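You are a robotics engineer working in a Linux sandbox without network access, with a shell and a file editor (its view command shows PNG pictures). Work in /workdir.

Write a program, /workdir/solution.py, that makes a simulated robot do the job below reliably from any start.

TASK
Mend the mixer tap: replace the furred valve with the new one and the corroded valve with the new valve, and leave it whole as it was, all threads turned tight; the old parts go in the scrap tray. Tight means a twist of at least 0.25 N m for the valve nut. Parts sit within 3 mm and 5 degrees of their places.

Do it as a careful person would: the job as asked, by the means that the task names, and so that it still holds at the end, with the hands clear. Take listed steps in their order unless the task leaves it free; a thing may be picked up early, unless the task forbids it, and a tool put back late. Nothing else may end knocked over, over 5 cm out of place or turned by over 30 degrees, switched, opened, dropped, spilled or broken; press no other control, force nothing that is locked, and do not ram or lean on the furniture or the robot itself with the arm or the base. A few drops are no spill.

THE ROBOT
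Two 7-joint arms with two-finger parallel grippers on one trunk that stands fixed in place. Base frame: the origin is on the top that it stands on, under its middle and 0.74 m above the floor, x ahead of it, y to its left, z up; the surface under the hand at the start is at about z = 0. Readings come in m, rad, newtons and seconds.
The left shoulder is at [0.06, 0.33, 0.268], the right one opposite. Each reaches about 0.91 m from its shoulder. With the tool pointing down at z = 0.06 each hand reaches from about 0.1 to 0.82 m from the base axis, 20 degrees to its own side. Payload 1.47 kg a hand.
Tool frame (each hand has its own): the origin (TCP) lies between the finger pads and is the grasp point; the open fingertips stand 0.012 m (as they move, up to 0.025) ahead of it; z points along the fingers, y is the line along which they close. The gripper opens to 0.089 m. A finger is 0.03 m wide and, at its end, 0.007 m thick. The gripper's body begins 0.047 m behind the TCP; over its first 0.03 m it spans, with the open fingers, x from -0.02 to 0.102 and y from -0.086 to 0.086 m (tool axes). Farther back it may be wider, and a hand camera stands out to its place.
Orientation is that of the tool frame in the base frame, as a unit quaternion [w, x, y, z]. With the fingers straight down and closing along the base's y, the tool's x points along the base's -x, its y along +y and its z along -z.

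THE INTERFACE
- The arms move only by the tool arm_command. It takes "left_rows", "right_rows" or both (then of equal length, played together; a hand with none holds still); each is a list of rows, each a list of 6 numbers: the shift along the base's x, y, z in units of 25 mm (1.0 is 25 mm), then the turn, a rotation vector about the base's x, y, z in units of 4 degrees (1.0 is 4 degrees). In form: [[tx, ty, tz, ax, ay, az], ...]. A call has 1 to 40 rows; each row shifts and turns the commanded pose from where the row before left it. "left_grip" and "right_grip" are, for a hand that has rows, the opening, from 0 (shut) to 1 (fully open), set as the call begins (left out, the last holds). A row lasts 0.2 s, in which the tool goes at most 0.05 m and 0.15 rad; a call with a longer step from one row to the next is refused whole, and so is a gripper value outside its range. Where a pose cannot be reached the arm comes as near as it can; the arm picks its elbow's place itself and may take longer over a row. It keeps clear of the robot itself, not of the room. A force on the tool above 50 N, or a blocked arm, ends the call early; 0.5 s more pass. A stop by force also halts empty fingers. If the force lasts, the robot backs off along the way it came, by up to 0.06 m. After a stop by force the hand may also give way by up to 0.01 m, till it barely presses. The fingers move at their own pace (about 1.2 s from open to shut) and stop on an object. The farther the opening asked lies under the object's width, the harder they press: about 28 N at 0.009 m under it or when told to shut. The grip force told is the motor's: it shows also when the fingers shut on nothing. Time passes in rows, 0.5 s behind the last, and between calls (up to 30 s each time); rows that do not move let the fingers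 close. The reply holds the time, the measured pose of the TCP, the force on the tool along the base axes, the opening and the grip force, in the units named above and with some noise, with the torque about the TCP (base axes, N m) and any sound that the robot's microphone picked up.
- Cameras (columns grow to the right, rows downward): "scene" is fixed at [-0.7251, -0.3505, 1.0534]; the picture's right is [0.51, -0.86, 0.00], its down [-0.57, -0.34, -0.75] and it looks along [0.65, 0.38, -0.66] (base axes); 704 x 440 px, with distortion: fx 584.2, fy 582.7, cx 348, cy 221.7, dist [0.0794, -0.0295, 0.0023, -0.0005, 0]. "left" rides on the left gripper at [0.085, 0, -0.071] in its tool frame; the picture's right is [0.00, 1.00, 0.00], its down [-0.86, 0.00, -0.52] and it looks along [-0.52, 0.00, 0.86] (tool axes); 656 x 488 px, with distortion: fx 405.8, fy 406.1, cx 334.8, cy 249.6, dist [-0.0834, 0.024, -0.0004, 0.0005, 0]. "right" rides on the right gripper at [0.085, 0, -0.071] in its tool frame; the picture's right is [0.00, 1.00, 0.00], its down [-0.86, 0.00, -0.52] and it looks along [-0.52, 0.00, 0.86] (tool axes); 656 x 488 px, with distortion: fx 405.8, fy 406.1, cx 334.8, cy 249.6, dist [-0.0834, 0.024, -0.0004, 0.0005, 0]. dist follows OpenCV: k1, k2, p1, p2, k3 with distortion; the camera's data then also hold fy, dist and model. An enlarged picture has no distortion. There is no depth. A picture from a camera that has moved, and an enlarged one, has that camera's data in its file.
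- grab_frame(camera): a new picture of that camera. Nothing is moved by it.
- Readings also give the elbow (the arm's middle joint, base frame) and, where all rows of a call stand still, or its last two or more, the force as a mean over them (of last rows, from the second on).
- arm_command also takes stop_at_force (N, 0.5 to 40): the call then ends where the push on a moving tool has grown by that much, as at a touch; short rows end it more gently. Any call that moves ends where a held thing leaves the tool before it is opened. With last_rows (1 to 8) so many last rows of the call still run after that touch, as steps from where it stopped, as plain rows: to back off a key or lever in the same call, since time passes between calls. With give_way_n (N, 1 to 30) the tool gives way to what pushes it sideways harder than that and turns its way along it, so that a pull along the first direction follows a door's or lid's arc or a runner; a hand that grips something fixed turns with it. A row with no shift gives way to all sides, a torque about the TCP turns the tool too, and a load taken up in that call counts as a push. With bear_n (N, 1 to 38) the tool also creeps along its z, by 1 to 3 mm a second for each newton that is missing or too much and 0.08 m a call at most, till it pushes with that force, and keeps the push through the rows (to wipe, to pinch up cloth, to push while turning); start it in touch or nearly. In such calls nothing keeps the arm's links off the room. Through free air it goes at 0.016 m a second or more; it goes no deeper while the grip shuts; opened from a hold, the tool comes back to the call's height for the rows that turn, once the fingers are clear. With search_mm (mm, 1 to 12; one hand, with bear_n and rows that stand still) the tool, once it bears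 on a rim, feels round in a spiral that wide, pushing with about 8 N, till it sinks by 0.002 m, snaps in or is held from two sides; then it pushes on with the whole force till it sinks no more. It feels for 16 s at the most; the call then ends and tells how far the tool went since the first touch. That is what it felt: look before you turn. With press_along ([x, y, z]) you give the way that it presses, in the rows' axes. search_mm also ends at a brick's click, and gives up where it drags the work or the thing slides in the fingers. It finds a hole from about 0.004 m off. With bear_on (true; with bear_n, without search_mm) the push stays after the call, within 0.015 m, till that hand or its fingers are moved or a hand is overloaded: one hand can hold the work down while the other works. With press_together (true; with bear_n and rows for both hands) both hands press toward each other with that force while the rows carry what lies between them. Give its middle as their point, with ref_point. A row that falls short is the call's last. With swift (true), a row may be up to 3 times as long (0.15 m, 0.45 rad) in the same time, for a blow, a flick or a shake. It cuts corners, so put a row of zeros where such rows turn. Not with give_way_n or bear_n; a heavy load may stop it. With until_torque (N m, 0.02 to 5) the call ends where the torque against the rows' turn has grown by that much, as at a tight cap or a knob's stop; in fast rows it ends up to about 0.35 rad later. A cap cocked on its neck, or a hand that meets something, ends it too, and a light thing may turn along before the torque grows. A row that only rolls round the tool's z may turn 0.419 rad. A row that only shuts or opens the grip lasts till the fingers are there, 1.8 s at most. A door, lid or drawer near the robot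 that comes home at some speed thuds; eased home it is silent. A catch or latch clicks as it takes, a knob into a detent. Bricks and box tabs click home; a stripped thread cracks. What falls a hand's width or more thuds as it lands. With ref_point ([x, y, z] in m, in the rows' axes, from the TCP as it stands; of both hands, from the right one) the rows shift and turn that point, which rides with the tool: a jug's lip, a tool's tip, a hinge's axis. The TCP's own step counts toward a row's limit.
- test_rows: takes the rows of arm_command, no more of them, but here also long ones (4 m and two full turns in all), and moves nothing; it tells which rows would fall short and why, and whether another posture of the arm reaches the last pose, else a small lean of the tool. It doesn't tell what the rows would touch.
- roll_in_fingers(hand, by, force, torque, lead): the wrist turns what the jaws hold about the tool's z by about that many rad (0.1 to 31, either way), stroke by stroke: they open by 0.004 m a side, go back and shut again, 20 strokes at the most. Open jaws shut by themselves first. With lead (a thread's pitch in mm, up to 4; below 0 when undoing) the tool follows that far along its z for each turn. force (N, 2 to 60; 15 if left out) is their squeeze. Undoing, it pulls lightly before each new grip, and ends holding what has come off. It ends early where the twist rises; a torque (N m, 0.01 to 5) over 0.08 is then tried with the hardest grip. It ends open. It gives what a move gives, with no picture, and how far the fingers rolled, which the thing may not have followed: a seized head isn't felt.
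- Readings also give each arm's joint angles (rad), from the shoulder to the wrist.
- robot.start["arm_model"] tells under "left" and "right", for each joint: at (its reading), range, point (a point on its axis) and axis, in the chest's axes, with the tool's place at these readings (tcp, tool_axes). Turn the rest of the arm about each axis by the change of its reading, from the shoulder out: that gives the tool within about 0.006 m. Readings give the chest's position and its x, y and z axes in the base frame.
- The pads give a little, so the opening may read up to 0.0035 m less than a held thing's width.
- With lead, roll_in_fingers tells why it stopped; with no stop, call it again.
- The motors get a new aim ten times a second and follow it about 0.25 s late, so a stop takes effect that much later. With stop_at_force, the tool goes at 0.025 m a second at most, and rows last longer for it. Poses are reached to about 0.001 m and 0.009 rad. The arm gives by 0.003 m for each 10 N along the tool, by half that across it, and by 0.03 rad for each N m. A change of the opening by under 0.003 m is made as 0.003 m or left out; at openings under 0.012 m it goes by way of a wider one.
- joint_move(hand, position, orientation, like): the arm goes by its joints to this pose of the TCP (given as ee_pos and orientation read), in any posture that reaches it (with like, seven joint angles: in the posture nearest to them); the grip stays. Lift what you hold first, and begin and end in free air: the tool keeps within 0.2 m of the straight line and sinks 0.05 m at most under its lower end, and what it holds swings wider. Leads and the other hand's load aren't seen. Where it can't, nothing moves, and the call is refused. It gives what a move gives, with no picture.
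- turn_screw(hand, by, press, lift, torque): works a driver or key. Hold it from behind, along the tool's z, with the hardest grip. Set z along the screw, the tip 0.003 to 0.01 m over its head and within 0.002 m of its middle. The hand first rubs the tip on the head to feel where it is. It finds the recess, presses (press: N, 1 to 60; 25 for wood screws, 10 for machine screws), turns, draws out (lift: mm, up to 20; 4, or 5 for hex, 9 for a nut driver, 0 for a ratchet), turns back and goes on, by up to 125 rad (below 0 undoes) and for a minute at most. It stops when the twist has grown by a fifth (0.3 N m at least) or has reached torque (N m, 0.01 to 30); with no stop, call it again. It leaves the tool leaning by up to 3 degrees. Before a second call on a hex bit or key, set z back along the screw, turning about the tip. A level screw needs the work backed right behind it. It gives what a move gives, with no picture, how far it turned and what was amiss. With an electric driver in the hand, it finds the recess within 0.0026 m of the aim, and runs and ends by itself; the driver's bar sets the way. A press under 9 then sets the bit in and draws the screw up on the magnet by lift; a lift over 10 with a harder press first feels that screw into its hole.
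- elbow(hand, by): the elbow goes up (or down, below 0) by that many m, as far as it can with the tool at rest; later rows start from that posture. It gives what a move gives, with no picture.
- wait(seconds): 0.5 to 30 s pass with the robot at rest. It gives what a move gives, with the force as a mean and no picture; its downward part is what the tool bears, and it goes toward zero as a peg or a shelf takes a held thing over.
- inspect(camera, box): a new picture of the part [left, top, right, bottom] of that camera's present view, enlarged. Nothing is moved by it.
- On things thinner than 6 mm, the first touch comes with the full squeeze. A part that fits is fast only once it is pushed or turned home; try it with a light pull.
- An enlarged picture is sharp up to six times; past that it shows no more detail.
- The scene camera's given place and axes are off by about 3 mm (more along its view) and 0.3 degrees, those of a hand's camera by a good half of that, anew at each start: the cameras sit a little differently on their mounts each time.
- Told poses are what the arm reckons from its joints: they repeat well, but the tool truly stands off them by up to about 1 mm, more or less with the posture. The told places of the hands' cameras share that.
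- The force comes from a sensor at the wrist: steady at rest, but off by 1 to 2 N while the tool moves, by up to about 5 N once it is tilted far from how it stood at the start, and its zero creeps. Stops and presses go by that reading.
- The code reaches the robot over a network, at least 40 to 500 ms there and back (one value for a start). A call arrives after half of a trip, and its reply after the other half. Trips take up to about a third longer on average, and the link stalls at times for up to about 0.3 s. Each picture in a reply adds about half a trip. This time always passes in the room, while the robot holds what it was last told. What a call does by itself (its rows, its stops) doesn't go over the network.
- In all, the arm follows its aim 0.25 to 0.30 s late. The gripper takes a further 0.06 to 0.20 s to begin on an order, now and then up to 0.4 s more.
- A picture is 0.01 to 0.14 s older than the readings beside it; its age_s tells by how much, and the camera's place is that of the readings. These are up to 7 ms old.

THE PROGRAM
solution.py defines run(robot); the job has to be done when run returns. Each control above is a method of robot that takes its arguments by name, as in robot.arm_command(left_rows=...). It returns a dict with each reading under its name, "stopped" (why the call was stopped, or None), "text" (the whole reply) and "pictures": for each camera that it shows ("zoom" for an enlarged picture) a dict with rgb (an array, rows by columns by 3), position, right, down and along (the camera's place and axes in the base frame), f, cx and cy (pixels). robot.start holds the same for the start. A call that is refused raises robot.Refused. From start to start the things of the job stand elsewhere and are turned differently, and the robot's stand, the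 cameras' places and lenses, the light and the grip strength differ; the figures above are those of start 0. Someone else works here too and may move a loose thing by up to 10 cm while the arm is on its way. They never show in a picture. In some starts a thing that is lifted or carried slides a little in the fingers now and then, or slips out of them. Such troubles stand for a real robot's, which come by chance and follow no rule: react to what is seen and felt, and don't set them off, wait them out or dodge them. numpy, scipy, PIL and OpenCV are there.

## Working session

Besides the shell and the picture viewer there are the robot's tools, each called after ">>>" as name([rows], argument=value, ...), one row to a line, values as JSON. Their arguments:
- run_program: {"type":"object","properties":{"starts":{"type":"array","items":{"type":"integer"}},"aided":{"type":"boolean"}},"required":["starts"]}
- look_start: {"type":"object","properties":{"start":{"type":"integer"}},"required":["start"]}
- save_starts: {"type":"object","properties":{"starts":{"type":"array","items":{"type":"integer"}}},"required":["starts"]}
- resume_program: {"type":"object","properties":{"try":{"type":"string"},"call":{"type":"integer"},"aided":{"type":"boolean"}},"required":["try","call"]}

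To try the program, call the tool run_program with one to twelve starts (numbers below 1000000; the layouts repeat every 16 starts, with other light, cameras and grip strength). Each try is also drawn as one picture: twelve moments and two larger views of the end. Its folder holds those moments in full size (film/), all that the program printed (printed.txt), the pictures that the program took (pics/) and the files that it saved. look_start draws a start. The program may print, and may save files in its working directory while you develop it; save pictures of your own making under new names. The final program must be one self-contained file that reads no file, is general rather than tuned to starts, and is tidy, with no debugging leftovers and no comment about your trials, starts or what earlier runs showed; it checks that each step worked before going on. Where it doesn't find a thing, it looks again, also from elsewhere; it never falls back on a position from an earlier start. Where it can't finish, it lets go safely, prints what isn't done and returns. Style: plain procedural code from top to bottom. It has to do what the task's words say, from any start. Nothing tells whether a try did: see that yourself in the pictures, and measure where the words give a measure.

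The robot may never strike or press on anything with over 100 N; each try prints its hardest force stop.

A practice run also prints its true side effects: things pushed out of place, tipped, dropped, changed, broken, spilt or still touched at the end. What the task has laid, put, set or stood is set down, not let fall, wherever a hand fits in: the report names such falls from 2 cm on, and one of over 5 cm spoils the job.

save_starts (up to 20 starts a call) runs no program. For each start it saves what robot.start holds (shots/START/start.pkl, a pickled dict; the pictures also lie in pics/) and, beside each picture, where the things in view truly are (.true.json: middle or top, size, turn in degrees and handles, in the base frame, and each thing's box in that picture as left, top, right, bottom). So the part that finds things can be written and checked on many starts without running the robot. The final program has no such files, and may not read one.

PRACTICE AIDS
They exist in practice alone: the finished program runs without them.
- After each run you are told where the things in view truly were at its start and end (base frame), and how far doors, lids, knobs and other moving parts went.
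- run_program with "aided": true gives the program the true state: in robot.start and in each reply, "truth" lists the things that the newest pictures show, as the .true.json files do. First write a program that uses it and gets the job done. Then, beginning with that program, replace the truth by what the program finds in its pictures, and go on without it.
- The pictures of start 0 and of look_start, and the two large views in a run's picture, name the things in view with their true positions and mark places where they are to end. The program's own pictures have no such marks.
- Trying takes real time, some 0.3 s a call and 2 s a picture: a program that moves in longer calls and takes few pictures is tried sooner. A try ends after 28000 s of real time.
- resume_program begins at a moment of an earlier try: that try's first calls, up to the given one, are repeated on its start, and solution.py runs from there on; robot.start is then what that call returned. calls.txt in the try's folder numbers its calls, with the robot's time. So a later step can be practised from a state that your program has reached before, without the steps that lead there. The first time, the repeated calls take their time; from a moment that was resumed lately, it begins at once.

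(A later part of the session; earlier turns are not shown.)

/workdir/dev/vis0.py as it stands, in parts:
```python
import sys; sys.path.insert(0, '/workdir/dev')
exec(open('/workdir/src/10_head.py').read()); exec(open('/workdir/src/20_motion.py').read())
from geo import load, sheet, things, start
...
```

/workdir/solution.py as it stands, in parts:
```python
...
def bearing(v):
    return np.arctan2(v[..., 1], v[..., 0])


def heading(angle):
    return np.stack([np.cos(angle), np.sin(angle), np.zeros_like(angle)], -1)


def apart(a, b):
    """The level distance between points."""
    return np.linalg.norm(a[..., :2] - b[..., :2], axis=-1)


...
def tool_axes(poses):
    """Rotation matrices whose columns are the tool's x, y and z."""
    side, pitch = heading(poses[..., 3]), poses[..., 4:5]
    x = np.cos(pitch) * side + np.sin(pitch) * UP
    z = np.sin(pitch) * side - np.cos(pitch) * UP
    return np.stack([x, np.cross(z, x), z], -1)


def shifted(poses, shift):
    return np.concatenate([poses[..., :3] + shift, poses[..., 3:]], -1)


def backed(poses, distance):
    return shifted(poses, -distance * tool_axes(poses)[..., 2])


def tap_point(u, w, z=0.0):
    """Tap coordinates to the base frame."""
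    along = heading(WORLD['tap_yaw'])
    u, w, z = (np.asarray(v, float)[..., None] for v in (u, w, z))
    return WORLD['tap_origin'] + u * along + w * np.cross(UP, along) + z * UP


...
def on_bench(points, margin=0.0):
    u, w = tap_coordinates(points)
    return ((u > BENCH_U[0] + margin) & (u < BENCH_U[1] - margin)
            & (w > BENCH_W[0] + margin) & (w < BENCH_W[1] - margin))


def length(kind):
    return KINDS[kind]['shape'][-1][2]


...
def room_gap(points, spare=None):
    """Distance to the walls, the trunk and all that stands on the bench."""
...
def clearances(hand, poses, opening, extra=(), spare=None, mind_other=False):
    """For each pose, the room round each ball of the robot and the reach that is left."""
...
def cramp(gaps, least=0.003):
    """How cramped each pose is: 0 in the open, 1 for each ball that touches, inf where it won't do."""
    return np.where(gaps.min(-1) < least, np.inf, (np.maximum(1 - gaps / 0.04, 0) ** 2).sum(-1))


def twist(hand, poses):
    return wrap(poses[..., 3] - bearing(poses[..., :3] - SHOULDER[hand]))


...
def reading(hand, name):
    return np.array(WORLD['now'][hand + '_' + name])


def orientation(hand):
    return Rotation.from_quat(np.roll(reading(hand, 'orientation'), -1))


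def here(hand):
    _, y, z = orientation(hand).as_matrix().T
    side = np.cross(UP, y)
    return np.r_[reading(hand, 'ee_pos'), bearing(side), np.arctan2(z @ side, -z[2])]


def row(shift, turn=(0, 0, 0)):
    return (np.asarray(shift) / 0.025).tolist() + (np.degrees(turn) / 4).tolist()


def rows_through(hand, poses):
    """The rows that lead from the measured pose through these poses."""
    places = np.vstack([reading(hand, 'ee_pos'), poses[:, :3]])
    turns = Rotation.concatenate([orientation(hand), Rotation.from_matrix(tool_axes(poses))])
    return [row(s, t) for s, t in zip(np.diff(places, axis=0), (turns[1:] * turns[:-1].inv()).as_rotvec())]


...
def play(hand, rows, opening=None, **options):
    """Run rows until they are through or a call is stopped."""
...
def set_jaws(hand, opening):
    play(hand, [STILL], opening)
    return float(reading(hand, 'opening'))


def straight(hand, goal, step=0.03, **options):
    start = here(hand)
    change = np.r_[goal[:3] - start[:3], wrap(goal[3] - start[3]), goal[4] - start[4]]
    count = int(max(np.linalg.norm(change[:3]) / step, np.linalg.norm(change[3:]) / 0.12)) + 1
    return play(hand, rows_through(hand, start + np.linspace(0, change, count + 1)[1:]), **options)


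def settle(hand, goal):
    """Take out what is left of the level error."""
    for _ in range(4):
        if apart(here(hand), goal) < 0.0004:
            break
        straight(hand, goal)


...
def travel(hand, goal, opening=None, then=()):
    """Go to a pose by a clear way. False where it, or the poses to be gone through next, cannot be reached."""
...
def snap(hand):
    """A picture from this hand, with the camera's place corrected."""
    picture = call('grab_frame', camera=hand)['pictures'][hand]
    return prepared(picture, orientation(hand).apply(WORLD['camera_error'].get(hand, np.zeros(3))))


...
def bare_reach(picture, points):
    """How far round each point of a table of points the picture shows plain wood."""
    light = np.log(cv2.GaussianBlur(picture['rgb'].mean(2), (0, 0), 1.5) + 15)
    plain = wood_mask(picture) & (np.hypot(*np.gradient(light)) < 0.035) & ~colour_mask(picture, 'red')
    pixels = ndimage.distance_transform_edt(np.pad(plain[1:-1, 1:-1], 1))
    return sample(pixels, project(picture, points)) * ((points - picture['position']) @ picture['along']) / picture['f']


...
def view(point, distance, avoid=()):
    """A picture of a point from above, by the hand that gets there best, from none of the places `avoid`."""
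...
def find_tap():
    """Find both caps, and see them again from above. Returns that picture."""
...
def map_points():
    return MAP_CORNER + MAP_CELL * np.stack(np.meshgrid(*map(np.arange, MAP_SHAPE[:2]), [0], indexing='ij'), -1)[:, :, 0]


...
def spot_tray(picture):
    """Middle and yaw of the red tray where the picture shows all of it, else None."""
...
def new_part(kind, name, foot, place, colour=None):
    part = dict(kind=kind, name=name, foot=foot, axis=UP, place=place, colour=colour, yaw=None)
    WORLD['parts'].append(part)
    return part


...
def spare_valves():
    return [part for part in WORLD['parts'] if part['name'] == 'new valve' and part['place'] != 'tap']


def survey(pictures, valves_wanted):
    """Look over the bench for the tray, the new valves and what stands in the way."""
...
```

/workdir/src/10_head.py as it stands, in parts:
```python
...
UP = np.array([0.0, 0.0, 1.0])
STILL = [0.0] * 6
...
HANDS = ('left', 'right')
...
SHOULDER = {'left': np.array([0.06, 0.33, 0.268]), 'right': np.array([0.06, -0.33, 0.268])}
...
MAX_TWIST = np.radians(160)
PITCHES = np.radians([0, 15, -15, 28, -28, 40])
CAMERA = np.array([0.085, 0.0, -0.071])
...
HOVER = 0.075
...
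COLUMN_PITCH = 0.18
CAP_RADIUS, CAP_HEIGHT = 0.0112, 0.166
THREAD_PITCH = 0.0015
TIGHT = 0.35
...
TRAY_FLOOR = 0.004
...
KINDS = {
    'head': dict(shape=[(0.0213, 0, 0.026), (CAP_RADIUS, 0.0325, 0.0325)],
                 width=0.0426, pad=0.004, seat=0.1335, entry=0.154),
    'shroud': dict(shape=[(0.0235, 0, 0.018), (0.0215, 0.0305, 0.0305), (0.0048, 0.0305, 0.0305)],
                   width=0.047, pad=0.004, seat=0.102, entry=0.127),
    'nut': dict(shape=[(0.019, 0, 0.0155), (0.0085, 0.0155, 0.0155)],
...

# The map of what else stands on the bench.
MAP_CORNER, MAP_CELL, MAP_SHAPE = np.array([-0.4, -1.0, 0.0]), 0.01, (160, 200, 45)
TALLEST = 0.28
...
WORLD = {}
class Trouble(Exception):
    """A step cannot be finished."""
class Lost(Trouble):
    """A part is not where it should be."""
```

```bash
cd /workdir; cat > src/40_task.py <<'E'


# ---------------------------------------------------------------- taking and setting down

def jaw_gap(kind):
    return KINDS[kind]['width'] + 0.016


def grip_poses(kind, foot, yaws, pitch=0.0):
    """Poses that hold a standing part with the pads' lowest corner at the kind's height."""
    poses = np.column_stack([np.tile(foot, (len(yaws), 1)), yaws, np.full(len(yaws), pitch)])
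    height = KINDS[kind]['pad'] + 0.012 * np.cos(pitch) + 0.015 * abs(np.sin(pitch))
    return backed(shifted(poses, height * UP), 0.013)


def hovering(kind, poses):
    """From here the camera has the top of a part in the middle of its picture."""
    return backed(poses, HOVER + length(kind) - KINDS[kind]['pad'] - 0.025)


def lifted(foot, poses):
    """Straight up, until a part is clear of the column or of the tray's rim."""
    return shifted(poses, (CAP_HEIGHT + 0.015 - foot[2] if foot[2] > 0.08 else 0.045) * UP)


def stances(hand, kind, foot, pitch=0.0, yaws=None):
    """Costs and poses for holding a part that stands at this foot, the best first."""
    poses = grip_poses(kind, foot, WORLD['tap_yaw'] + np.arange(24) * np.pi / 12 if yaws is None else yaws, pitch)
    sight = [(*(CAMERA * share + (1 - share) * HOVER * UP), 0.004) for share in (0.2, 0.4, 0.6)]
    cost = (cramp(clearances(hand, poses, jaw_gap(kind), spare=foot))
            + cramp(clearances(hand, lifted(foot, poses), jaw_gap(kind), spare=foot))
            + cramp(clearances(hand, hovering(kind, poses), jaw_gap(kind), sight, spare=foot))
            + 0.05 * np.abs(twist(hand, poses)) + 0.03 * np.abs(twist(hand, poses) - twist(hand, here(hand)))
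            + np.where(np.abs(twist(hand, poses)) < MAX_TWIST, 3 * abs(pitch), np.inf))
    return [(cost[i], poses[i]) for i in np.argsort(cost) if cost[i] < np.inf]


def least_cost(hand, kind, foot, pitch=0.0):
    return min((cost for cost, _ in stances(hand, kind, foot, pitch)), default=np.inf)


def flats(part):
    """The yaws to hold a part at: a head by its flats, a round part anyhow."""
    return None if part['yaw'] is None else part['yaw'] + np.arange(8) * np.pi / 4


def feel_down(hand, goal, force):
    """Move to the goal, slowly at the end, until something is met. Returns how far short it stopped."""
    short = np.inf
    for _ in range(4):
        start = here(hand)
        way = np.linalg.norm(goal[:3] - start[:3])
        marks = np.r_[np.arange(way - 0.005, 0.014, -0.005), np.arange(min(way - 0.001, 0.014), 0, -0.0012), 0] / way
        poses = shifted(np.tile(goal, (len(marks), 1)), marks[:, None] * (start[:3] - goal[:3]))
        stopped = play(hand, rows_through(hand, poses), stop_at_force=force)['stopped']
        before, short = short, np.linalg.norm(goal[:3] - here(hand)[:3])
        if not stopped or short < 0.009 or before - short < 0.0015:
            break
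    return short


def close_on(hand, part, pose):
    """Move onto a part, shut the jaws and note how it sits in them."""
    kind, start = part['kind'], here(hand)
    if feel_down(hand, pose, 6) < 0.003:
        settle(hand, pose)
        if abs(set_jaws(hand, 0) - KINDS[kind]['width']) < 0.005:
            axes = orientation(hand).as_matrix()
            grasp = (part['foot'] - here(hand)[:3]) @ axes * [1, 0, 1]
            part.update(place='hand', grasp=grasp, lean=part['axis'] @ axes * [1, 0, 1])
            WORLD['held'][hand] = part
            return
        set_jaws(hand, jaw_gap(kind))
    straight(hand, start)
    part['place'] = 'lost'
    raise Lost('the %s was not between the fingers' % part['name'])


def let_go(hand, place, height):
    """Open the jaws on a part that rests at this height."""
    part = WORLD['held'].pop(hand)
    foot = here(hand)[:3] + orientation(hand).apply(part['grasp'])
    part.update(place=place, foot=np.r_[foot[:2], height], axis=UP)
    if part['kind'] == 'head':
        part['yaw'] = here(hand)[3]
    set_jaws(hand, jaw_gap(part['kind']))


def holding_pose(part, foot, yaw):
    """The pose that brings a held part upright to this foot."""
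    pose = np.r_[foot, yaw, np.arctan2(part['lean'][0], -part['lean'][2])]
    return shifted(pose, -tool_axes(pose) @ part['grasp'])


def go_over(hand, part, pitch):
    """Hover over a standing part with open jaws. Returns the pose that will hold it."""
    for _, pose in stances(hand, part['kind'], part['foot'], pitch, flats(part))[:4]:
        if travel(hand, hovering(part['kind'], pose), jaw_gap(part['kind']), then=[pose, lifted(part['foot'], pose)]):
            return pose
    raise Trouble('the %s hand cannot reach the %s' % (hand, part['name']))


def pick_up(hand, part, pitch=0.0):
    """Take a part from the bench, where a last look shows it."""
    pose = go_over(hand, part, pitch)
    foot, score = fit_standing(snap(hand), part, part['foot'], 0.025)
    if score < GOOD_FIT[part['kind']] or apart(foot, part['foot']) > 0.012:
        part['place'] = 'lost'
        raise Lost('the %s is not where it was' % part['name'])
    pose = shifted(pose, foot - part['foot'])
    part['foot'] = foot
    straight(hand, hovering(part['kind'], pose))
    close_on(hand, part, pose)
    straight(hand, lifted(foot, pose))


def carry_over(hand, foot, yaws=None):
    """Bring the held part over this foot. Returns the pose that will set it there, or None."""
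    part = WORLD['held'][hand]
    pitch = holding_pose(part, foot, 0)[4]
    for _, stance in stances(hand, part['kind'], foot, pitch, yaws)[:4]:
        pose = holding_pose(part, foot, stance[3])
        if travel(hand, lifted(foot, pose), then=[pose]):
            return pose
    return None


def set_down(hand, pose, place, height):
    """Lower the held part until it stands, let go and draw back."""
    part = WORLD['held'][hand]
    feel_down(hand, shifted(pose, -0.005 * UP), 3)
    let_go(hand, place, height)
    straight(hand, hovering(part['kind'], here(hand)))


def free_spots(hands, kind, near):
    """Bare places on the bench that these (hand, pitch) pairs all reach with ease, the nearest first."""
    ground = map_points()
    spots = ground[(WORLD['bare'] > 0.04) & on_bench(ground, 0.08)]
    cost = apart(spots, near) + 3 * np.maximum(0.1 - room_gap(spots + 0.005 * UP), 0)
    for hand, _ in hands:
        cost += 2 * np.maximum(np.abs(apart(spots, SHOULDER[hand]) - 0.45) - 0.13, 0)
    for _ in range(25):
        if len(spots) == 0 or cost.min() == np.inf:
            break
        spot = spots[cost.argmin()]
        cost[apart(spots, spot) < 0.04] = np.inf
        if room_gap(spot[None] + 0.005 * UP)[0] > 0.05 and all(least_cost(h, kind, spot, p) < np.inf for h, p in hands):
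            yield spot


def park(hand, near, also=()):
    """Stand the held part on a bare place near a point, where the pairs `also` can take it as well."""
    part = WORLD['held'][hand]
    pitch = holding_pose(part, near, 0)[4]
    for spot in free_spots([(hand, pitch), *also], part['kind'], near):
        for _, stance in stances(hand, part['kind'], spot, pitch)[:1]:
            pose = holding_pose(part, spot, stance[3])
            if not travel(hand, backed(pose, 0.15), then=[lifted(spot, pose), pose]):
                continue
            if bare_reach(snap(hand), spot[None, None])[0, 0] > 0.02:
                straight(hand, lifted(spot, pose))
                return set_down(hand, pose, 'bench', 0.0)
    raise Trouble('there is no free place for the %s' % part['name'])


# ---------------------------------------------------------------- finding a part again

def seek(part):
    """Look for a part round where it was last known, then further out."""
    centre, eyes = part['foot'] * [1, 1, 0], []
    for offset in [np.zeros(3)] * 2 + list(0.2 * heading(np.arange(6) * np.pi / 3)):
        picture = view(centre + offset, 0.33, eyes)
        if picture is None:
            continue
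        eyes.append(picture['position'])
        foot, score = fit_standing(picture, part, centre + offset, 0.13)
        if score > GOOD_FIT[part['kind']]:
            part.update(foot=foot, place='bench', axis=UP, yaw=None)
            return
    raise Trouble('the %s was not found again' % part['name'])


def persist(step, *arguments):
    """Do a step; whenever it loses a part, find that part and do the step again."""
    for _ in range(8):
        try:
            for part in WORLD['parts']:
                if part['place'] == 'lost':
                    seek(part)
            return step(*arguments)
        except Lost as loss:
            print(loss)
    raise Trouble('parts keep getting lost')


# ---------------------------------------------------------------- work at a column

def seat_point(column, kind):
    return column['axis'] + KINDS[kind]['seat'] * UP


def turning_yaws(hand, axis):
    """The longest run of yaws, in rising order, through which the hand can turn the nut."""
    yaws = bearing(axis - SHOULDER[hand]) + np.linspace(-1, 1, 29) * (MAX_TWIST - 0.3)
    foot = axis + KINDS['nut']['seat'] * UP
    gaps = clearances(hand, grip_poses('nut', foot, yaws), jaw_gap('nut'), spare=axis)
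    labels, count = ndimage.label(np.where(gaps.min(1) > 0.003, gaps[:, :4].min(1) < 1, False) & (cramp(gaps) < cramp(gaps).min() + 0.6))
    return max((yaws[labels == label] for label in range(1, count + 1)), key=len, default=yaws[:0])


def choose_hand(axis):
    """The hand that has most room at this column."""
    def cost(hand):
        room = sum(least_cost(hand, kind, axis + KINDS[kind]['seat'] * UP) for kind in ('head', 'nut', 'valve'))
        return room + 12 / max(len(turning_yaws(hand, axis)) - 3, 1e-3) + 3 * abs(apart(axis, SHOULDER[hand]) - 0.4)
    hand = min(HANDS, key=cost)
    if cost(hand) > 100:
        raise Trouble('neither hand can work at this column')
    return hand


def measure_column(hand, head):
    """See the cap from three sides: that gives the column's axis, and the error of the camera's place."""
    WORLD['camera_error'][hand] = np.zeros(3)
    poses = [hovering('head', pose) for _, pose in stances(hand, 'head', head['foot'])]
    poses.sort(key=lambda pose: twist(hand, pose) * np.sign(-twist(hand, here(hand)) or 1))
    feet, sides = [], []
    for pose in [poses[i * (len(poses) - 1) // 8] for i in (1, 4, 7)]:
        if travel(hand, pose, jaw_gap('head')):
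            foot, score = fit_standing(snap(hand), head, head['foot'], 0.012)
            if score > GOOD_FIT['head']:
                feet.append(complex(*foot[:2]))
                sides.append(np.exp(1j * here(hand)[3]))
    if len(feet) < 2:
        raise Trouble('the %s was not seen from close by' % head['name'])
    axis, error = np.linalg.lstsq(np.column_stack([np.ones(len(sides)), sides]), np.array(feet), rcond=None)[0]
    WORLD['camera_error'][hand] = np.array([error.real, -error.imag, 0])
    head['foot'][:2] = axis.real, axis.imag
    return head['foot'] * [1, 1, 0]


def pull_off(hand, part, pitch=0.0):
    """Draw a part straight up off its column."""
    foot = part['foot']
    pose = go_over(hand, part, pitch)
    close_on(hand, part, pose)
    straight(hand, shifted(pose, 0.012 * UP), step=0.003)
    straight(hand, lifted(foot, pose), step=0.012)


def turn(hand, angle, step, rise=0.0, after=(), **options):
    """Turn the tool about the upright. Returns the reply and the angle that it turned."""
    before, count = twist(hand, here(hand)), int(abs(angle) / step) + 1
    reply = play(hand, [row(rise / count * UP, angle / count * UP)] * count + list(after), **options)
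    return reply, twist(hand, here(hand)) - before


def regrip_nut(hand, nut, yaw, height):
    """Let go of the nut, turn back to this yaw and take it again at this height. Returns the bare hand's force."""
    set_jaws(hand, KINDS['nut']['width'] + 0.008)
    pose = grip_poses('nut', nut['foot'] * [1, 1, 0] + height * UP, [yaw])[0]
    turn(hand, twist(hand, pose) - twist(hand, here(hand)), 0.38)
    straight(hand, pose)
    force = reading(hand, 'force')[2]
    if abs(set_jaws(hand, 0) - KINDS['nut']['width']) > 0.004:
        raise Trouble('the nut is not between the fingers')
    return force


def unscrew(hand, nut):
    """Undo the nut stroke by stroke, with a light pull after each, and lift it off."""
    yaws, seat = turning_yaws(hand, nut['foot'] * [1, 1, 0]), nut['foot']
    pose = grip_poses('nut', seat, yaws[:1])[0]
    if not travel(hand, lifted(seat, pose), jaw_gap('nut'), then=[pose]) or feel_down(hand, pose, 6) > 0.003:
        raise Trouble('the nut cannot be reached')
    stroke, turns = yaws[-1] - yaws[0], 0.0
    while turns < 9:
        height = seat[2] + THREAD_PITCH * min(turns, 3.5)
        bare = regrip_nut(hand, nut, yaws[0], height)
        turn(hand, stroke, 0.26, THREAD_PITCH * stroke / (2 * np.pi), [row(0.0015 * UP)] * 2 + [STILL] * 2)
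        turns += stroke / (2 * np.pi)
        if bare - reading(hand, 'force')[2] < 3.5:
            grasp = np.array([0, 0, KINDS['nut']['pad'] + 0.025])
            nut.update(place='hand', grasp=grasp, lean=-UP)
            WORLD['held'][hand] = nut
            straight(hand, lifted(seat, np.r_[pose[:3], here(hand)[3], 0]), step=0.012)
            return
    raise Trouble('the nut does not come off')


def put_on(hand, column, yaws=None):
    """Lower the held part onto its column. Returns how far over its seat it came to rest."""
    part = WORLD['held'][hand]
    kind = KINDS[part['kind']]
    pose = carry_over(hand, seat_point(column, part['kind']), yaws)
    if pose is None:
        raise Trouble('the column cannot be reached with the %s' % part['name'])
    above = shifted(pose, (kind['entry'] + 0.003 - kind['seat']) * UP)
    settle(hand, np.r_[pose[:2], here(hand)[2:]])
    if feel_down(hand, above, 5) < 0.002:
        settle(hand, above)
        feel_down(hand, shifted(pose, -0.003 * UP), 8)
    if here(hand)[2] - pose[2] > kind['entry'] - kind['seat'] - 0.007:
        play(hand, [STILL] * 3, bear_n=8, search_mm=5)
        feel_down(hand, np.r_[here(hand)[:2], pose[2] - 0.003, here(hand)[3:]], 8)
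    return here(hand)[2] - pose[2]


def screw_on(hand, nut, column):
    """Run the held nut down its thread and tighten it."""
    yaws = turning_yaws(hand, column['axis'])
    if put_on(hand, column, yaws[-1:]) > 0.008:
        raise Trouble('the nut does not go onto its thread')
    del WORLD['held'][hand]
    nut.update(place='tap', foot=seat_point(column, 'nut'))
    stroke = yaws[-1] - yaws[0]
    reply, angle = turn(hand, -stroke, 0.26, bear_n=4)
    turns = -angle / (2 * np.pi)
    while turns < 8:
        regrip_nut(hand, nut, yaws[-1], nut['foot'][2] + THREAD_PITCH * max(3 - turns, 0))
        reply, angle = turn(hand, -stroke, 0.2, -THREAD_PITCH * stroke / (2 * np.pi), until_torque=0.15)
        turns -= angle / (2 * np.pi)
        if reply['stopped']:
            break
    set_jaws(hand, KINDS['nut']['width'] + 0.008)
    regrip_nut(hand, nut, (yaws[0] + yaws[-1]) / 2, nut['foot'][2])
    for _ in range(12):
        turn(hand, -0.012, 0.1, after=[STILL])
        if reading(hand, 'wrist_torque')[2] > TIGHT:
            break
    print('nut: %.1f turns, %.2f N m' % (turns, reading(hand, 'wrist_torque')[2]))
    set_jaws(hand, jaw_gap('nut'))
    straight(hand, lifted(nut['foot'], here(hand)))


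def press_home(hand, head):
    """Press on the cap with shut fingers, then try the head with a light pull."""
    grip = grip_poses('head', head['foot'], [here(hand)[3]])[0]
    over = np.r_[grip[:2], CAP_HEIGHT + 0.025 + 0.012, grip[3:]]
    straight(hand, over)
    set_jaws(hand, 0)
    play(hand, [row(-0.001 * UP)] * 30, stop_at_force=35)
    straight(hand, over)
    set_jaws(hand, jaw_gap('head'))
    straight(hand, grip, step=0.01)
    set_jaws(hand, 0)
    for _ in range(3):
        play(hand, [row(0.0007 * UP), STILL, STILL])
    set_jaws(hand, jaw_gap('head'))
    straight(hand, hovering('head', grip))


# ---------------------------------------------------------------- the steps

def strip(hand, part):
    """Take a part off the column and stand it on the bench."""
    if part['place'] == 'tap':
        near = part['foot']
        unscrew(hand, part) if part['kind'] == 'nut' else pull_off(hand, part)
        park(hand, near)


def tray_spots():
    """Places on the tray's floor that are clear of what is in it."""
    middle, yaw = WORLD['tray']
    spots = [middle + a * heading(yaw) + b * heading(yaw + np.pi / 2) + TRAY_FLOOR * UP
             for a in (-0.03, 0.03, 0) for b in (0, -0.018, 0.018)]
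    return [spot for spot in spots if all(apart(spot, part['foot']) > 0.035 for part in WORLD['parts'] if part['place'] == 'tray')]


def tray_plan(hand, pitch):
    """The cost of the best place in the tray for this hand and pitch, and that place."""
    return min(((least_cost(hand, 'valve', spot, pitch) + 0.5 * (index >= 6) + 0.2 * (index % 3 > 0), spot)
                for index, spot in enumerate(tray_spots())), key=lambda plan: plan[0], default=(np.inf, None))


def see_tray(hand, pitch):
    """With the valve in hand, look at the tray and follow it if it has been moved."""
    middle, yaw = WORLD['tray']
    _, spot = tray_plan(hand, pitch)
    for _, stance in stances(hand, 'valve', spot, pitch)[:4]:
        if travel(hand, backed(stance, 0.17)):
            tray = spot_tray(snap(hand))
            if tray:
                WORLD['tray'] = tray
                return
    raise Trouble('the tray was not found again')


def scrap(hand, valve):
    """Stand an old valve in the tray, by way of the bench where no one grip will do for both ends."""
    while valve['place'] != 'tray':
        hands = [hand] if valve['place'] == 'tap' else HANDS
        takes = {(h, p): least_cost(h, 'valve', valve['foot'], p) for h in hands for p in PITCHES}
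        sets = {(h, p): tray_plan(h, p)[0] for h in HANDS for p in PITCHES}
        taker, setter = min(takes, key=takes.get), min(sets, key=sets.get)
        both = min(takes, key=lambda pair: takes[pair] + sets[pair])
        if takes[taker] + sets[setter] == np.inf:
            raise Trouble('the %s cannot be brought to the tray' % valve['name'])
        if takes[both] + sets[both] < takes[taker] + sets[setter] + 6:
            taker = setter = both
        near = valve['foot']
        (pull_off if valve['place'] == 'tap' else pick_up)(taker[0], valve, taker[1])
        if taker != setter:
            park(taker[0], near, [setter])
            continue
        see_tray(*setter)
        pose = carry_over(setter[0], tray_plan(*setter)[1])
        if pose is None:
            raise Trouble('the tray is out of reach')
        set_down(setter[0], pose, 'tray', TRAY_FLOOR)


def fetch(hand, part, column):
    """Take a part in an upright grip; where this hand cannot, have it brought nearer first."""
    takes = {(h, p): least_cost(h, part['kind'], part['foot'], p) for h in HANDS for p in PITCHES}
    helper = min(takes, key=takes.get)
    if takes[helper] == np.inf:
        raise Trouble('the %s is out of reach' % part['name'])
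    if takes[hand, 0] > takes[helper] + 6:
        pick_up(helper[0], part, helper[1])
        park(helper[0], column['axis'], [(hand, 0.0)])
    pick_up(hand, part)


def fit(hand, part, column):
    """Put a part on the column and make it fast."""
    fetch(hand, part, column)
    kind = part['kind']
    if kind == 'nut':
        return screw_on(hand, part, column)
    yaws = None
    if kind == 'head':
        yaws = [column['head_yaw']]
    if put_on(hand, column, yaws) > 0.005:
        raise Trouble('the %s does not go home' % part['name'])
    let_go(hand, 'tap', KINDS[kind]['seat'])
    part['foot'] = seat_point(column, kind)
    if kind == 'head':
        return press_home(hand, part)
    straight(hand, lifted(part['foot'], here(hand)))


def mend(name, colour, u):
    """Strip one column, change its valve and build it up again."""
    axis = tap_point(u, 0)
    hand = choose_hand(axis)
    head = new_part('head', name + ' head', axis + KINDS['head']['seat'] * UP, 'tap', colour)
    head['yaw'] = WORLD['tap_yaw']
    column = dict(axis=measure_column(hand, head))
    column['head_yaw'] = head['yaw'] = stances(hand, 'head', head['foot'], 0.0, flats(head))[0][1][3]
    shroud, nut, old = (new_part(kind, name + ' ' + label, seat_point(column, kind), 'tap')
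                        for kind, label in (('shroud', 'shroud'), ('nut', 'nut'), ('valve', 'old valve')))
    for part in (head, shroud, nut):
        persist(strip, hand, part)
    persist(scrap, hand, old)
    if not spare_valves():
        raise Trouble('no new valve was found')
    new = min(spare_valves(), key=lambda valve: min(least_cost(hand, 'valve', valve['foot']), 20) + apart(valve['foot'], axis))
    for part in (new, nut, shroud, head):
        persist(fit, hand, part, column)


def run(robot):
    WORLD.clear()
    WORLD.update(robot=robot, now=dict(robot.start), parts=[], held={}, camera_error={})
    try:
        survey([find_tap()], 2)
        if 'tray' not in WORLD:
            raise Trouble('the scrap tray was not found')
        mend('hot', 'red', -COLUMN_PITCH / 2)
        mend('cold', 'blue', COLUMN_PITCH / 2)
    except Trouble as trouble:
        print('not finished:', trouble)
E
python3 - <<'E'
s=open('/workdir/src/10_head.py').read()
s=s.replace("\n# The map of what else","GOOD_FIT = {'head': 0.8, 'shroud': 0.4, 'nut': 0.4, 'valve': 0.4}\n\n# The map of what else")
open('/workdir/src/10_head.py','w').write(s)
E
cat > dev/tail.py <<'E'


# ---- dev only
import pickle as _pk, time as _tm, sys as _sys, traceback as _tb
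_run, _call, _fit_standing = run, call, fit_standing
_LOG = []; _T = {'truth': []}
def _who():
    f = _sys._getframe(2); names = []
    while f and len(names) < 9:
        n = f.f_code.co_name
        if n in ('_run', 'run'): break
        if n not in ('play', 'call', '<listcomp>', '<genexpr>', 'persist', 'mend', '_w', 'follow', 'swing'): names.append(n)
        f = f.f_back
    return '<'.join(names[:4])
def _near(foot, kind):
    c = [t for t in _T['truth'] if 'centre' in t and kind in t['name'] and 'block' not in t['name']]
    return min(c, key=lambda t: np.linalg.norm(np.array(t['centre']) - foot - length(kind) / 2 * UP), default=None)
def call(name, **a):
    n = len(_LOG) + 1
    try: r = _call(name, **a)
    except Exception as e:
        _LOG.append(dict(name=name, args=a, refused=str(e))); print('  %d %s REFUSED %s' % (n, name, e)); raise
    if r.get('truth'): _T['truth'] = r['truth']
    _LOG.append(dict(name=name, args=a, who=_who(), reply={k: v for k, v in r.items() if k != 'pictures'},
                     held={h: {k: v for k, v in p.items()} for h, p in WORLD['held'].items()}, parts=[dict(p) for p in WORLD['parts']] if name == 'grab_frame' else None))
    note = ' | '.join(l for l in r['text'].split('\n') if not l.startswith(('left_', 'right_', 't:', 'chest', 'left joints', 'right joints')))
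    if name == 'test_rows':
        if 'short' in r['text']: print('  %d test %s' % (n, r['text'][:230]))
    elif name in ('grab_frame', 'inspect'): print('  %d pic %s %s' % (n, a['camera'], _who()))
    else:
        h = a.get('hand') or ('left' if 'left_rows' in a else 'right'); p = here(h)
        print('  %d %s %.0f %s [%.4f %.4f %.4f %.0f %.0f] j3 %.2f F%s Tz %.2f op %.4f g %.0f %s %s' % (n, h[0], r.get('t', 0), 'JM' if name == 'joint_move' else len(a.get(h + '_rows', [])), *p[:3], *np.degrees(p[3:]), reading(h, 'joint angles')[2], reading(h, 'force').tolist(), reading(h, 'wrist_torque')[2], reading(h, 'opening'), reading(h, 'grasp_force'), _who(), note[:150]))
    return r
def fit_standing(picture, part, foot, reach):
    f, s = _fit_standing(picture, part, foot, reach)
    if 'name' in part:
        t = _near(f, part['kind'])
        print('   FIT', part['name'], f.round(4), 'score %.2f' % s, 'truth', t and (t['name'], t['centre'], t['tilt']))
    return f, s
def _inhand(hand, tag):
    part = WORLD['held'].get(hand)
    if not part: return
    call('grab_frame', camera=hand); axes = orientation(hand).as_matrix(); p = here(hand)[:3]
    t = _near(p + axes @ part['grasp'], part['kind'])
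    if t: print('   INHAND', tag, part['name'], 'true mid', (1000 * (np.array(t['centre']) - p) @ axes).round(1), 'thought', (1000 * (part['grasp'] + part['lean'] * length(part['kind']) / 2)).round(1), 'tilt', t['tilt'], t['name'])
def _after(name, tag):
    f = globals()[name]
    def _w(hand, *a, **k):
        r = f(hand, *a, **k); _inhand(hand, tag); return r
    globals()[name] = _w
def run(robot):
    np.set_printoptions(suppress=True, linewidth=200, precision=4)
    if robot.start.get('truth') and DEV_INHAND:
        _after('close_on', 'gripped'); _after('carry_over', 'arrived')
    try:
        _run(robot)
    except Exception:
        _tb.print_exc(file=_sys.stdout)
    _pk.dump(dict(log=_LOG, start={k: v for k, v in robot.start.items() if k != 'pictures'}, world={k: v for k, v in WORLD.items() if k not in ('robot', 'clutter')}), open('log.pkl', 'wb'))
    print('cpu %.0f' % _tm.process_time()); print('\n' * 3 + '.' * 2500)
DEV_INHAND = True
E
cat > build.sh <<'E'
#!/bin/sh
cd /workdir
if [ "$1" = final ]; then cat src/*.py > solution.py; else cat src/*.py dev/tail.py $2 > solution.py; fi
python3 -c "import solution"
E
chmod +x build.sh; sed -i "s/print('\\\\n' \* 3 + '.' \* 2500)/print(' ' * 2500)/" dev/tail.py; tail -3 dev/tail.py; ./build.sh
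```

```text
    _pk.dump(dict(log=_LOG, start={k: v for k, v in robot.start.items() if k != 'pictures'}, world={k: v for k, v in WORLD.items() if k not in ('robot', 'clutter')}), open('log.pkl', 'wb'))
    print('cpu %.0f' % _tm.process_time()); print(' ' * 2500)
DEV_INHAND = True
```

>>> run_program(starts=[3], aided=true)

```text
start 3: the program ran to its end; ended at 546 s after 310 calls; force stops 0; side effects: tap shroud hot is still touched; picture: runs/021_start3/film.png
truly, at the start (base frame, m): new valve middle [0.479, 0.264, 0.033], turned -43.0 degrees; tap shroud middle [0.255, 0.04, 0.117], turned -90.0 degrees; new valve middle [0.181, 0.001, 0.033], turned -31.0 degrees; tap shroud middle [0.255, -0.14, 0.117], turned -90.0 degrees; hot tap head middle [0.255, 0.04, 0.15], turned -90.0 degrees; cold tap head middle [0.255, -0.14, 0.15], turned -90.0 degrees; tap scrap top [0.312, -0.349, 0.004], turned -73.0 degrees; valve block middle [0.255, 0.23, 0.008], turned -90.0 degrees; scrap tray middle [0.312, -0.349, 0.014], turned -73.0 degrees
truly, at the end (base frame, m): tap shroud middle [0.119, 0.17, 0.06], turned -120.0 degrees; new valve middle [0.255, 0.04, 0.121], turned -166.0 degrees; tap shroud middle [0.255, -0.14, 0.117], turned -90.0 degrees; hot tap head middle [0.4, 0.039, 0.016], turned -60.0 degrees; cold tap head middle [0.255, -0.14, 0.15], turned -90.0 degrees; valve block middle [0.255, 0.23, 0.008], turned -90.0 degrees
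```

```bash
cd /workdir; cut -c1-190 runs/021_start3/printed.txt | sed -n '25,135p'
```

```text
  37 r 53 JM [0.3085 -0.2727 0.3756 30 0] j3 0.00 F[-0.1, 0.3, 0.0] Tz 0.00 op 0.0888 g 0 travel<view<survey 
  39 r 55 4 [0.3096 -0.2721 0.3430 30 1] j3 0.00 F[-0.2, 0.2, -0.1] Tz 0.00 op 0.0888 g 0 travel<view<survey 
  40 pic right snap<view<survey
  42 l 60 10 [-0.0152 0.6085 0.3808 -10 -0] j3 -0.06 F[0.1, 0.1, -0.1] Tz 0.00 op 0.0888 g 0 travel<view<survey 
  43 l 62 JM [0.1641 0.5984 0.3795 -50 -0] j3 -0.04 F[0.0, -0.2, 0.2] Tz -0.01 op 0.0888 g 0 travel<view<survey 
  44 l 64 JM [0.3020 0.4864 0.3797 -90 0] j3 0.00 F[-0.2, 0.2, -0.2] Tz 0.00 op 0.0888 g 0 travel<view<survey 
  46 l 66 8 [0.3017 0.4862 0.3758 -90 31] j3 -0.27 F[0.1, -0.5, 0.1] Tz -0.02 op 0.0888 g 0 travel<view<survey 
  47 pic left snap<view<survey
  49 r 69 3 [0.3097 -0.2722 0.3761 30 0] j3 0.01 F[-0.3, 0.1, -0.2] Tz -0.01 op 0.0888 g 0 travel<view<survey 
  50 r 71 JM [0.2455 -0.5068 0.3750 -30 0] j3 0.01 F[-0.2, -0.1, -0.2] Tz 0.00 op 0.0888 g 0 travel<view<survey 
  52 r 74 7 [0.2728 -0.5314 0.3754 -30 31] j3 -0.07 F[-0.4, 0.2, 0.2] Tz -0.02 op 0.0888 g 0 travel<view<survey 
  53 pic right snap<view<survey
  55 l 77 6 [0.3120 0.4922 0.3757 -90 0] j3 -0.00 F[0.1, -0.2, 0.1] Tz 0.01 op 0.0888 g 0 travel<view<survey 
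  56 l 79 JM [0.3442 0.2340 0.3765 -90 0] j3 -0.01 F[0.3, -0.2, -0.1] Tz 0.00 op 0.0888 g 0 travel<view<survey 
  58 l 82 12 [0.6327 0.1368 0.3754 -90 31] j3 -0.17 F[0.1, -0.7, 0.3] Tz -0.01 op 0.0888 g 0 travel<view<survey 
  59 pic left snap<view<survey
  61 r 86 10 [0.3000 -0.5713 0.3800 -31 0] j3 -0.03 F[-0.4, 0.3, 0.0] Tz 0.00 op 0.0888 g 0 make_room<travel<view<survey 
  63 l 90 10 [0.3447 0.2331 0.3747 -90 -0] j3 -0.00 F[0.4, -0.2, -0.3] Tz -0.01 op 0.0888 g 0 travel<view<survey 
  64 l 92 JM [0.2489 0.0961 0.3758 -120 -0] j3 0.01 F[0.5, -0.2, -0.1] Tz 0.00 op 0.0888 g 0 travel<view<survey 
  65 l 94 JM [0.0933 0.0319 0.3755 -150 -0] j3 0.02 F[0.3, -0.3, -0.1] Tz 0.00 op 0.0888 g 0 travel<view<survey 
  67 l 96 8 [0.0845 0.1173 0.3753 -150 31] j3 -0.29 F[0.4, -0.1, -0.6] Tz -0.02 op 0.0888 g 0 travel<view<survey 
  68 pic left snap<view<survey
  70 l 100 7 [0.0994 -0.0082 0.3805 -150 -0] j3 0.03 F[0.2, -0.4, 0.3] Tz -0.01 op 0.0888 g 0 make_room<travel<measure_column 
  71 l 103 JM [0.3020 0.0918 0.3795 -111 -0] j3 0.01 F[0.4, -0.2, 0.3] Tz -0.01 op 0.0888 g 0 make_room<travel<measure_column 
  72 l 105 JM [0.3996 0.3302 0.3797 -66 0] j3 -0.01 F[0.3, -0.3, -0.1] Tz -0.01 op 0.0888 g 0 make_room<travel<measure_column 
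  74 l 106 2 [0.4003 0.3294 0.3807 -66 0] j3 -0.01 F[0.3, -0.4, 0.1] Tz 0.00 op 0.0888 g 0 make_room<travel<measure_column 
  76 r 108 4 [0.3549 -0.6258 0.3797 -31 -0] j3 -0.04 F[-0.4, 0.3, -0.1] Tz 0.00 op 0.0588 g 0 travel<measure_column 
  77 r 111 JM [0.4716 -0.2674 0.3797 74 0] j3 -0.00 F[-0.3, 0.3, 0.0] Tz 0.00 op 0.0588 g 0 travel<measure_column 
  78 r 114 JM [0.2520 0.0390 0.3797 -180 0] j3 0.03 F[-0.4, 0.1, -0.3] Tz 0.00 op 0.0588 g 0 travel<measure_column 
  80 r 117 6 [0.2532 0.0405 0.2418 180 -0] j3 0.05 F[-0.3, 0.3, -0.2] Tz 0.00 op 0.0588 g 0 travel<measure_column 
  81 pic right snap<measure_column
   FIT hot head [0.2526 0.0398 0.1335] score 1.51 truth ('hot tap head', [0.255, 0.04, 0.15], 0)
  83 r 122 21 [0.2530 0.0396 0.2412 60 0] j3 0.23 F[-0.3, 0.4, -0.3] Tz 0.01 op 0.0588 g 0 travel<measure_column 
  84 pic right snap<measure_column
   FIT hot head [0.2549 0.0432 0.1335] score 1.46 truth ('hot tap head', [0.255, 0.04, 0.15], 0)
  86 r 128 19 [0.2536 0.0394 0.2401 -45 0] j3 0.34 F[-0.4, 0.2, -0.1] Tz 0.01 op 0.0588 g 0 travel<measure_column 
  87 pic right snap<measure_column
   FIT hot head [0.257  0.0404 0.1335] score 1.42 truth ('hot tap head', [0.255, 0.04, 0.15], 0)
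  89 r 133 17 [0.2547 0.0411 0.2410 45 -0] j3 0.24 F[-0.3, 0.2, -0.2] Tz 0.00 op 0.0588 g 0 travel<go_over<pull_off<strip 
  90 r 139 25 [0.2540 0.0414 0.1629 45 -0] j3 0.25 F[-0.5, 0.2, -0.2] Tz 0.00 op 0.0588 g 0 feel_down<close_on<pull_off<strip 
  91 r 140 1 [0.2548 0.0406 0.1627 45 -0] j3 0.25 F[-0.4, 0.2, -0.1] Tz 0.00 op 0.0588 g 0 straight<settle<close_on<pull_off 
  92 r 142 1 [0.2550 0.0404 0.1628 45 0] j3 0.25 F[-1.0, -0.8, 2.5] Tz -0.01 op 0.0440 g 28 set_jaws<close_on<pull_off<strip 
  93 pic right _inhand<pull_off<strip
   INHAND gripped hot head true mid [-0.4  0.2 12.8] thought [ 0.1  0.  13. ] tilt 0 hot tap head
  94 r 144 4 [0.2547 0.0406 0.1736 45 -0] j3 0.25 F[1.0, -0.3, -0.8] Tz -0.01 op 0.0440 g 28 straight<pull_off<strip heard: pop
  95 r 146 4 [0.2549 0.0409 0.2102 45 -0] j3 0.25 F[-0.4, 0.2, -0.8] Tz 0.00 op 0.0440 g 28 straight<pull_off<strip 
  97 r 148 4 [0.2698 0.0691 0.2798 45 -0] j3 0.26 F[-0.5, 0.0, -0.8] Tz 0.00 op 0.0440 g 27 travel<park<strip 
  98 r 150 JM [0.3658 0.0011 0.2798 75 -0] j3 0.11 F[-0.5, 0.1, -1.0] Tz 0.00 op 0.0440 g 27 travel<park<strip 
  100 r 152 7 [0.3987 0.0390 0.1789 75 1] j3 0.12 F[-0.5, 0.2, -0.7] Tz 0.00 op 0.0440 g 28 travel<park<strip 
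  101 pic right snap<park<strip
  102 r 155 4 [0.4002 0.0397 0.0749 75 1] j3 0.04 F[-0.4, 0.2, -0.9] Tz 0.00 op 0.0440 g 27 straight<park<strip 
  103 r 159 20 [0.4003 0.0399 0.0296 75 0] j3 0.04 F[-0.5, 0.3, -0.1] Tz 0.00 op 0.0440 g 27 feel_down<set_down<park<strip stopped in row 18 (right hand): the force on the tool changed by as
  104 r 160 1 [0.4003 0.0399 0.0296 75 0] j3 0.04 F[-0.4, 0.2, -0.2] Tz 0.00 op 0.0580 g 0 set_jaws<let_go<set_down<park 
  105 r 162 3 [0.3994 0.0388 0.1082 75 0] j3 0.05 F[-0.5, 0.5, -0.2] Tz -0.01 op 0.0580 g 0 straight<set_down<park<strip 
  107 r 164 6 [0.4001 0.0396 0.2205 75 -0] j3 0.07 F[-0.4, 0.4, -0.3] Tz 0.00 op 0.0633 g 0 travel<go_over<pull_off<strip 
  108 r 166 JM [0.2920 0.1141 0.2206 90 -0] j3 0.03 F[-0.5, 0.2, -0.2] Tz -0.01 op 0.0633 g 0 travel<go_over<pull_off<strip 
  110 r 168 6 [0.2559 0.0406 0.2074 90 0] j3 0.04 F[-0.5, 0.2, -0.2] Tz 0.00 op 0.0633 g 0 travel<go_over<pull_off<strip 
  111 r 174 25 [0.2550 0.0404 0.1310 90 0] j3 0.06 F[-0.5, 0.2, 0.0] Tz 0.00 op 0.0633 g 0 feel_down<close_on<pull_off<strip 
  112 r 175 1 [0.2539 0.0412 0.1311 90 0] j3 0.06 F[-0.5, 0.0, 0.2] Tz 0.00 op 0.0633 g 0 straight<settle<close_on<pull_off 
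  113 r 176 1 [0.2557 0.0417 0.1314 90 -0] j3 0.06 F[-0.4, 0.1, 0.0] Tz 0.00 op 0.0633 g 0 straight<settle<close_on<pull_off 
  114 r 177 1 [0.2549 0.0404 0.1298 90 0] j3 0.06 F[-0.4, 0.2, -0.1] Tz 0.00 op 0.0633 g 0 straight<settle<close_on<pull_off 
  115 r 178 1 [0.2545 0.0405 0.1310 90 0] j3 0.06 F[-0.3, 0.2, -0.1] Tz 0.00 op 0.0633 g 0 straight<settle<close_on<pull_off 
  116 r 180 1 [0.2543 0.0402 0.1312 90 -0] j3 0.06 F[-0.3, 0.3, -0.1] Tz -0.01 op 0.0467 g 27 set_jaws<close_on<pull_off<strip 
  117 pic right _inhand<pull_off<strip
   INHAND gripped hot shroud true mid [-0.2  0.7 13.2] thought [ 0.7  0.  14. ] tilt 0 tap shroud
  118 r 182 4 [0.2546 0.0412 0.1432 90 -0] j3 0.06 F[0.0, -1.1, -0.6] Tz 0.00 op 0.0467 g 27 straight<pull_off<strip 
  119 r 185 6 [0.2549 0.0414 0.2101 90 0] j3 0.07 F[-0.3, 0.3, -0.6] Tz -0.01 op 0.0467 g 27 straight<pull_off<strip 
  121 l 186 2 [0.4003 0.3294 0.3807 -66 0] j3 -0.01 F[0.4, -0.1, 0.2] Tz 0.01 op 0.0888 g 0 make_room<travel<park<strip 
  122 l 189 JM [0.3017 0.5698 0.3800 -21 0] j3 -0.01 F[0.4, 0.0, 0.3] Tz 0.00 op 0.0888 g 0 make_room<travel<park<strip 
  123 l 191 JM [0.0600 0.6702 0.3808 24 0] j3 -0.02 F[0.4, -0.1, 0.4] Tz 0.01 op 0.0888 g 0 make_room<travel<park<strip 
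  125 l 193 7 [0.0605 0.7997 0.3802 24 -0] j3 -0.07 F[0.2, -0.3, 0.2] Tz 0.00 op 0.0888 g 0 make_room<travel<park<strip 
  127 r 196 4 [0.2692 0.0687 0.2798 90 -0] j3 0.08 F[-0.1, 0.5, -0.5] Tz -0.01 op 0.0467 g 28 travel<park<strip 
  128 r 198 JM [0.1096 0.1172 0.2799 120 -0] j3 0.04 F[-0.4, 0.3, -0.4] Tz 0.00 op 0.0467 g 27 travel<park<strip 
  130 r 201 6 [0.1098 0.1294 0.1798 120 0] j3 0.06 F[-0.2, 0.4, -0.5] Tz 0.00 op 0.0467 g 27 travel<park<strip 
  131 pic right snap<park<strip
  133 r 205 14 [0.1203 0.1692 0.1791 60 -0] j3 0.08 F[-0.3, 0.4, -0.4] Tz 0.00 op 0.0467 g 28 travel<park<strip 
  134 pic right snap<park<strip
  135 r 208 4 [0.1192 0.1694 0.0745 60 -0] j3 0.02 F[-0.4, 0.2, -0.2] Tz 0.00 op 0.0467 g 28 straight<park<strip 
  136 r 212 20 [0.1193 0.1699 0.0291 60 0] j3 0.02 F[-0.5, 0.7, 0.5] Tz -0.01 op 0.0467 g 27 feel_down<set_down<park<strip stopped in row 19 (right hand): the force on the tool changed by as
  137 r 214 1 [0.1193 0.1698 0.0291 60 0] j3 0.02 F[-0.3, 0.4, 0.1] Tz 0.00 op 0.0628 g 0 set_jaws<let_go<set_down<park 
  138 r 215 3 [0.1198 0.1689 0.1060 60 0] j3 0.04 F[-0.3, 0.4, -0.1] Tz -0.01 op 0.0628 g 0 straight<set_down<park<strip 
  140 r 218 8 [0.1095 0.0859 0.2192 60 -0] j3 0.08 F[-0.4, 0.5, 0.0] Tz -0.01 op 0.0540 g 0 travel<unscrew<strip 
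  141 r 220 JM [0.2544 0.0413 0.2199 -40 -0] j3 0.04 F[-0.3, 0.3, 0.1] Tz -0.01 op 0.0540 g 0 travel<unscrew<strip 
  143 r 222 3 [0.2553 0.0408 0.2101 -40 -0] j3 0.04 F[-0.4, 0.4, 0.0] Tz -0.01 op 0.0540 g 0 travel<unscrew<strip 
  144 r 228 25 [0.2552 0.0411 0.1331 -40 0] j3 0.06 F[-0.3, 0.4, 0.2] Tz 0.00 op 0.0540 g 0 feel_down<unscrew<strip 
  145 r 230 1 [0.2551 0.0410 0.1331 -40 0] j3 0.06 F[-0.4, 0.3, 0.3] Tz 0.00 op 0.0460 g 0 set_jaws<regrip_nut<unscrew<strip 
  146 r 231 1 [0.2551 0.0411 0.1331 -40 0] j3 0.06 F[-0.3, 0.3, 0.2] Tz 0.00 op 0.0460 g 0 turn<regrip_nut<unscrew<strip 
  147 r 232 1 [0.2549 0.0405 0.1325 -40 -0] j3 0.06 F[0.1, 0.3, 0.3] Tz 0.00 op 0.0460 g 0 straight<regrip_nut<unscrew<strip 
  148 r 234 1 [0.2546 0.0404 0.1325 -40 -0] j3 0.06 F[-0.3, 0.2, 0.5] Tz -0.04 op 0.0388 g 28 set_jaws<regrip_nut<unscrew<strip 
  149 r 239 21 [0.2553 0.0404 0.1334 -155 -0] j3 0.07 F[2.7, 3.5, -8.6] Tz -0.04 op 0.0388 g 27 turn<unscrew<strip 
  150 r 241 1 [0.2553 0.0404 0.1334 -155 -0] j3 0.07 F[-0.4, 0.2, 0.2] Tz -0.01 op 0.0460 g 0 set_jaws<regrip_nut<unscrew<strip 
  151 r 244 12 [0.2550 0.0403 0.1367 -40 -0] j3 0.24 F[-0.4, 0.1, 0.3] Tz 0.01 op 0.0460 g 0 turn<regrip_nut<unscrew<strip 
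  152 r 245 1 [0.2547 0.0409 0.1335 -40 -0] j3 0.24 F[-0.4, 0.4, 0.2] Tz 0.00 op 0.0460 g 0 straight<regrip_nut<unscrew<strip 
  153 r 247 1 [0.2546 0.0408 0.1338 -40 -0] j3 0.24 F[-2.1, -2.4, 1.7] Tz -0.01 op 0.0388 g 28 set_jaws<regrip_nut<unscrew<strip 
  154 r 252 21 [0.2557 0.0401 0.1350 -154 -0] j3 0.21 F[3.8, 1.7, -8.0] Tz -0.03 op 0.0388 g 27 turn<unscrew<strip 
  155 r 254 1 [0.2557 0.0401 0.1350 -154 -0] j3 0.21 F[-0.3, 0.1, 0.1] Tz 0.00 op 0.0460 g 0 set_jaws<regrip_nut<unscrew<strip 
  156 r 257 12 [0.2549 0.0416 0.1390 -40 0] j3 0.36 F[-0.3, 0.3, 0.2] Tz 0.00 op 0.0460 g 0 turn<regrip_nut<unscrew<strip 
  157 r 258 1 [0.2545 0.0407 0.1347 -40 -0] j3 0.36 F[-0.4, 0.3, 0.2] Tz 0.00 op 0.0460 g 0 straight<regrip_nut<unscrew<strip 
  158 r 260 1 [0.2545 0.0405 0.1345 -40 -0] j3 0.36 F[-0.1, 0.8, 0.1] Tz 0.03 op 0.0388 g 28 set_jaws<regrip_nut<unscrew<strip 
  159 r 265 21 [0.2553 0.0405 0.1355 -154 -1] j3 0.31 F[4.3, 2.7, -8.2] Tz -0.04 op 0.0388 g 27 turn<unscrew<strip 
  160 r 267 1 [0.2553 0.0406 0.1355 -154 -0] j3 0.31 F[-0.4, 0.4, 0.2] Tz 0.00 op 0.0460 g 0 set_jaws<regrip_nut<unscrew<strip 
  161 r 270 12 [0.2548 0.0406 0.1394 -40 -0] j3 0.45 F[-0.5, 0.3, 0.4] Tz 0.00 op 0.0464 g 0 turn<regrip_nut<unscrew<strip 
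  162 r 271 1 [0.2544 0.0414 0.1358 -40 0] j3 0.45 F[-0.3, 0.3, 0.4] Tz 0.01 op 0.0460 g 0 straight<regrip_nut<unscrew<strip 
  163 r 273 1 [0.2541 0.0410 0.1357 -40 0] j3 0.45 F[-0.3, 0.3, 0.6] Tz 0.00 op 0.0388 g 28 set_jaws<regrip_nut<unscrew<strip 
  164 r 278 21 [0.2560 0.0406 0.1369 -155 0] j3 0.36 F[3.4, 2.6, -8.6] Tz -0.04 op 0.0388 g 28 turn<unscrew<strip 
  165 r 279 1 [0.2560 0.0407 0.1369 -154 0] j3 0.36 F[-0.4, 0.2, 0.2] Tz 0.00 op 0.0460 g 0 set_jaws<regrip_nut<unscrew<strip 
  166 r 283 12 [0.2546 0.0413 0.1408 -40 0] j3 0.51 F[-0.3, 0.5, 0.3] Tz 0.00 op 0.0460 g 0 turn<regrip_nut<unscrew<strip 
  167 r 284 1 [0.2546 0.0403 0.1360 -40 0] j3 0.50 F[-0.4, 0.3, 0.2] Tz 0.00 op 0.0460 g 0 straight<regrip_nut<unscrew<strip 
  168 r 285 1 [0.2547 0.0404 0.1363 -40 0] j3 0.50 F[0.2, 0.7, 0.6] Tz 0.00 op 0.0388 g 27 set_jaws<regrip_nut<unscrew<strip 
  169 r 290 21 [0.2550 0.0403 0.1413 -155 -0] j3 0.40 F[-0.3, 0.2, -0.5] Tz 0.00 op 0.0388 g 28 turn<unscrew<strip 
  170 r 292 6 [0.2546 0.0408 0.2099 -155 0] j3 0.39 F[-0.2, 0.1, -0.5] Tz -0.01 op 0.0388 g 28 straight<unscrew<strip 
```

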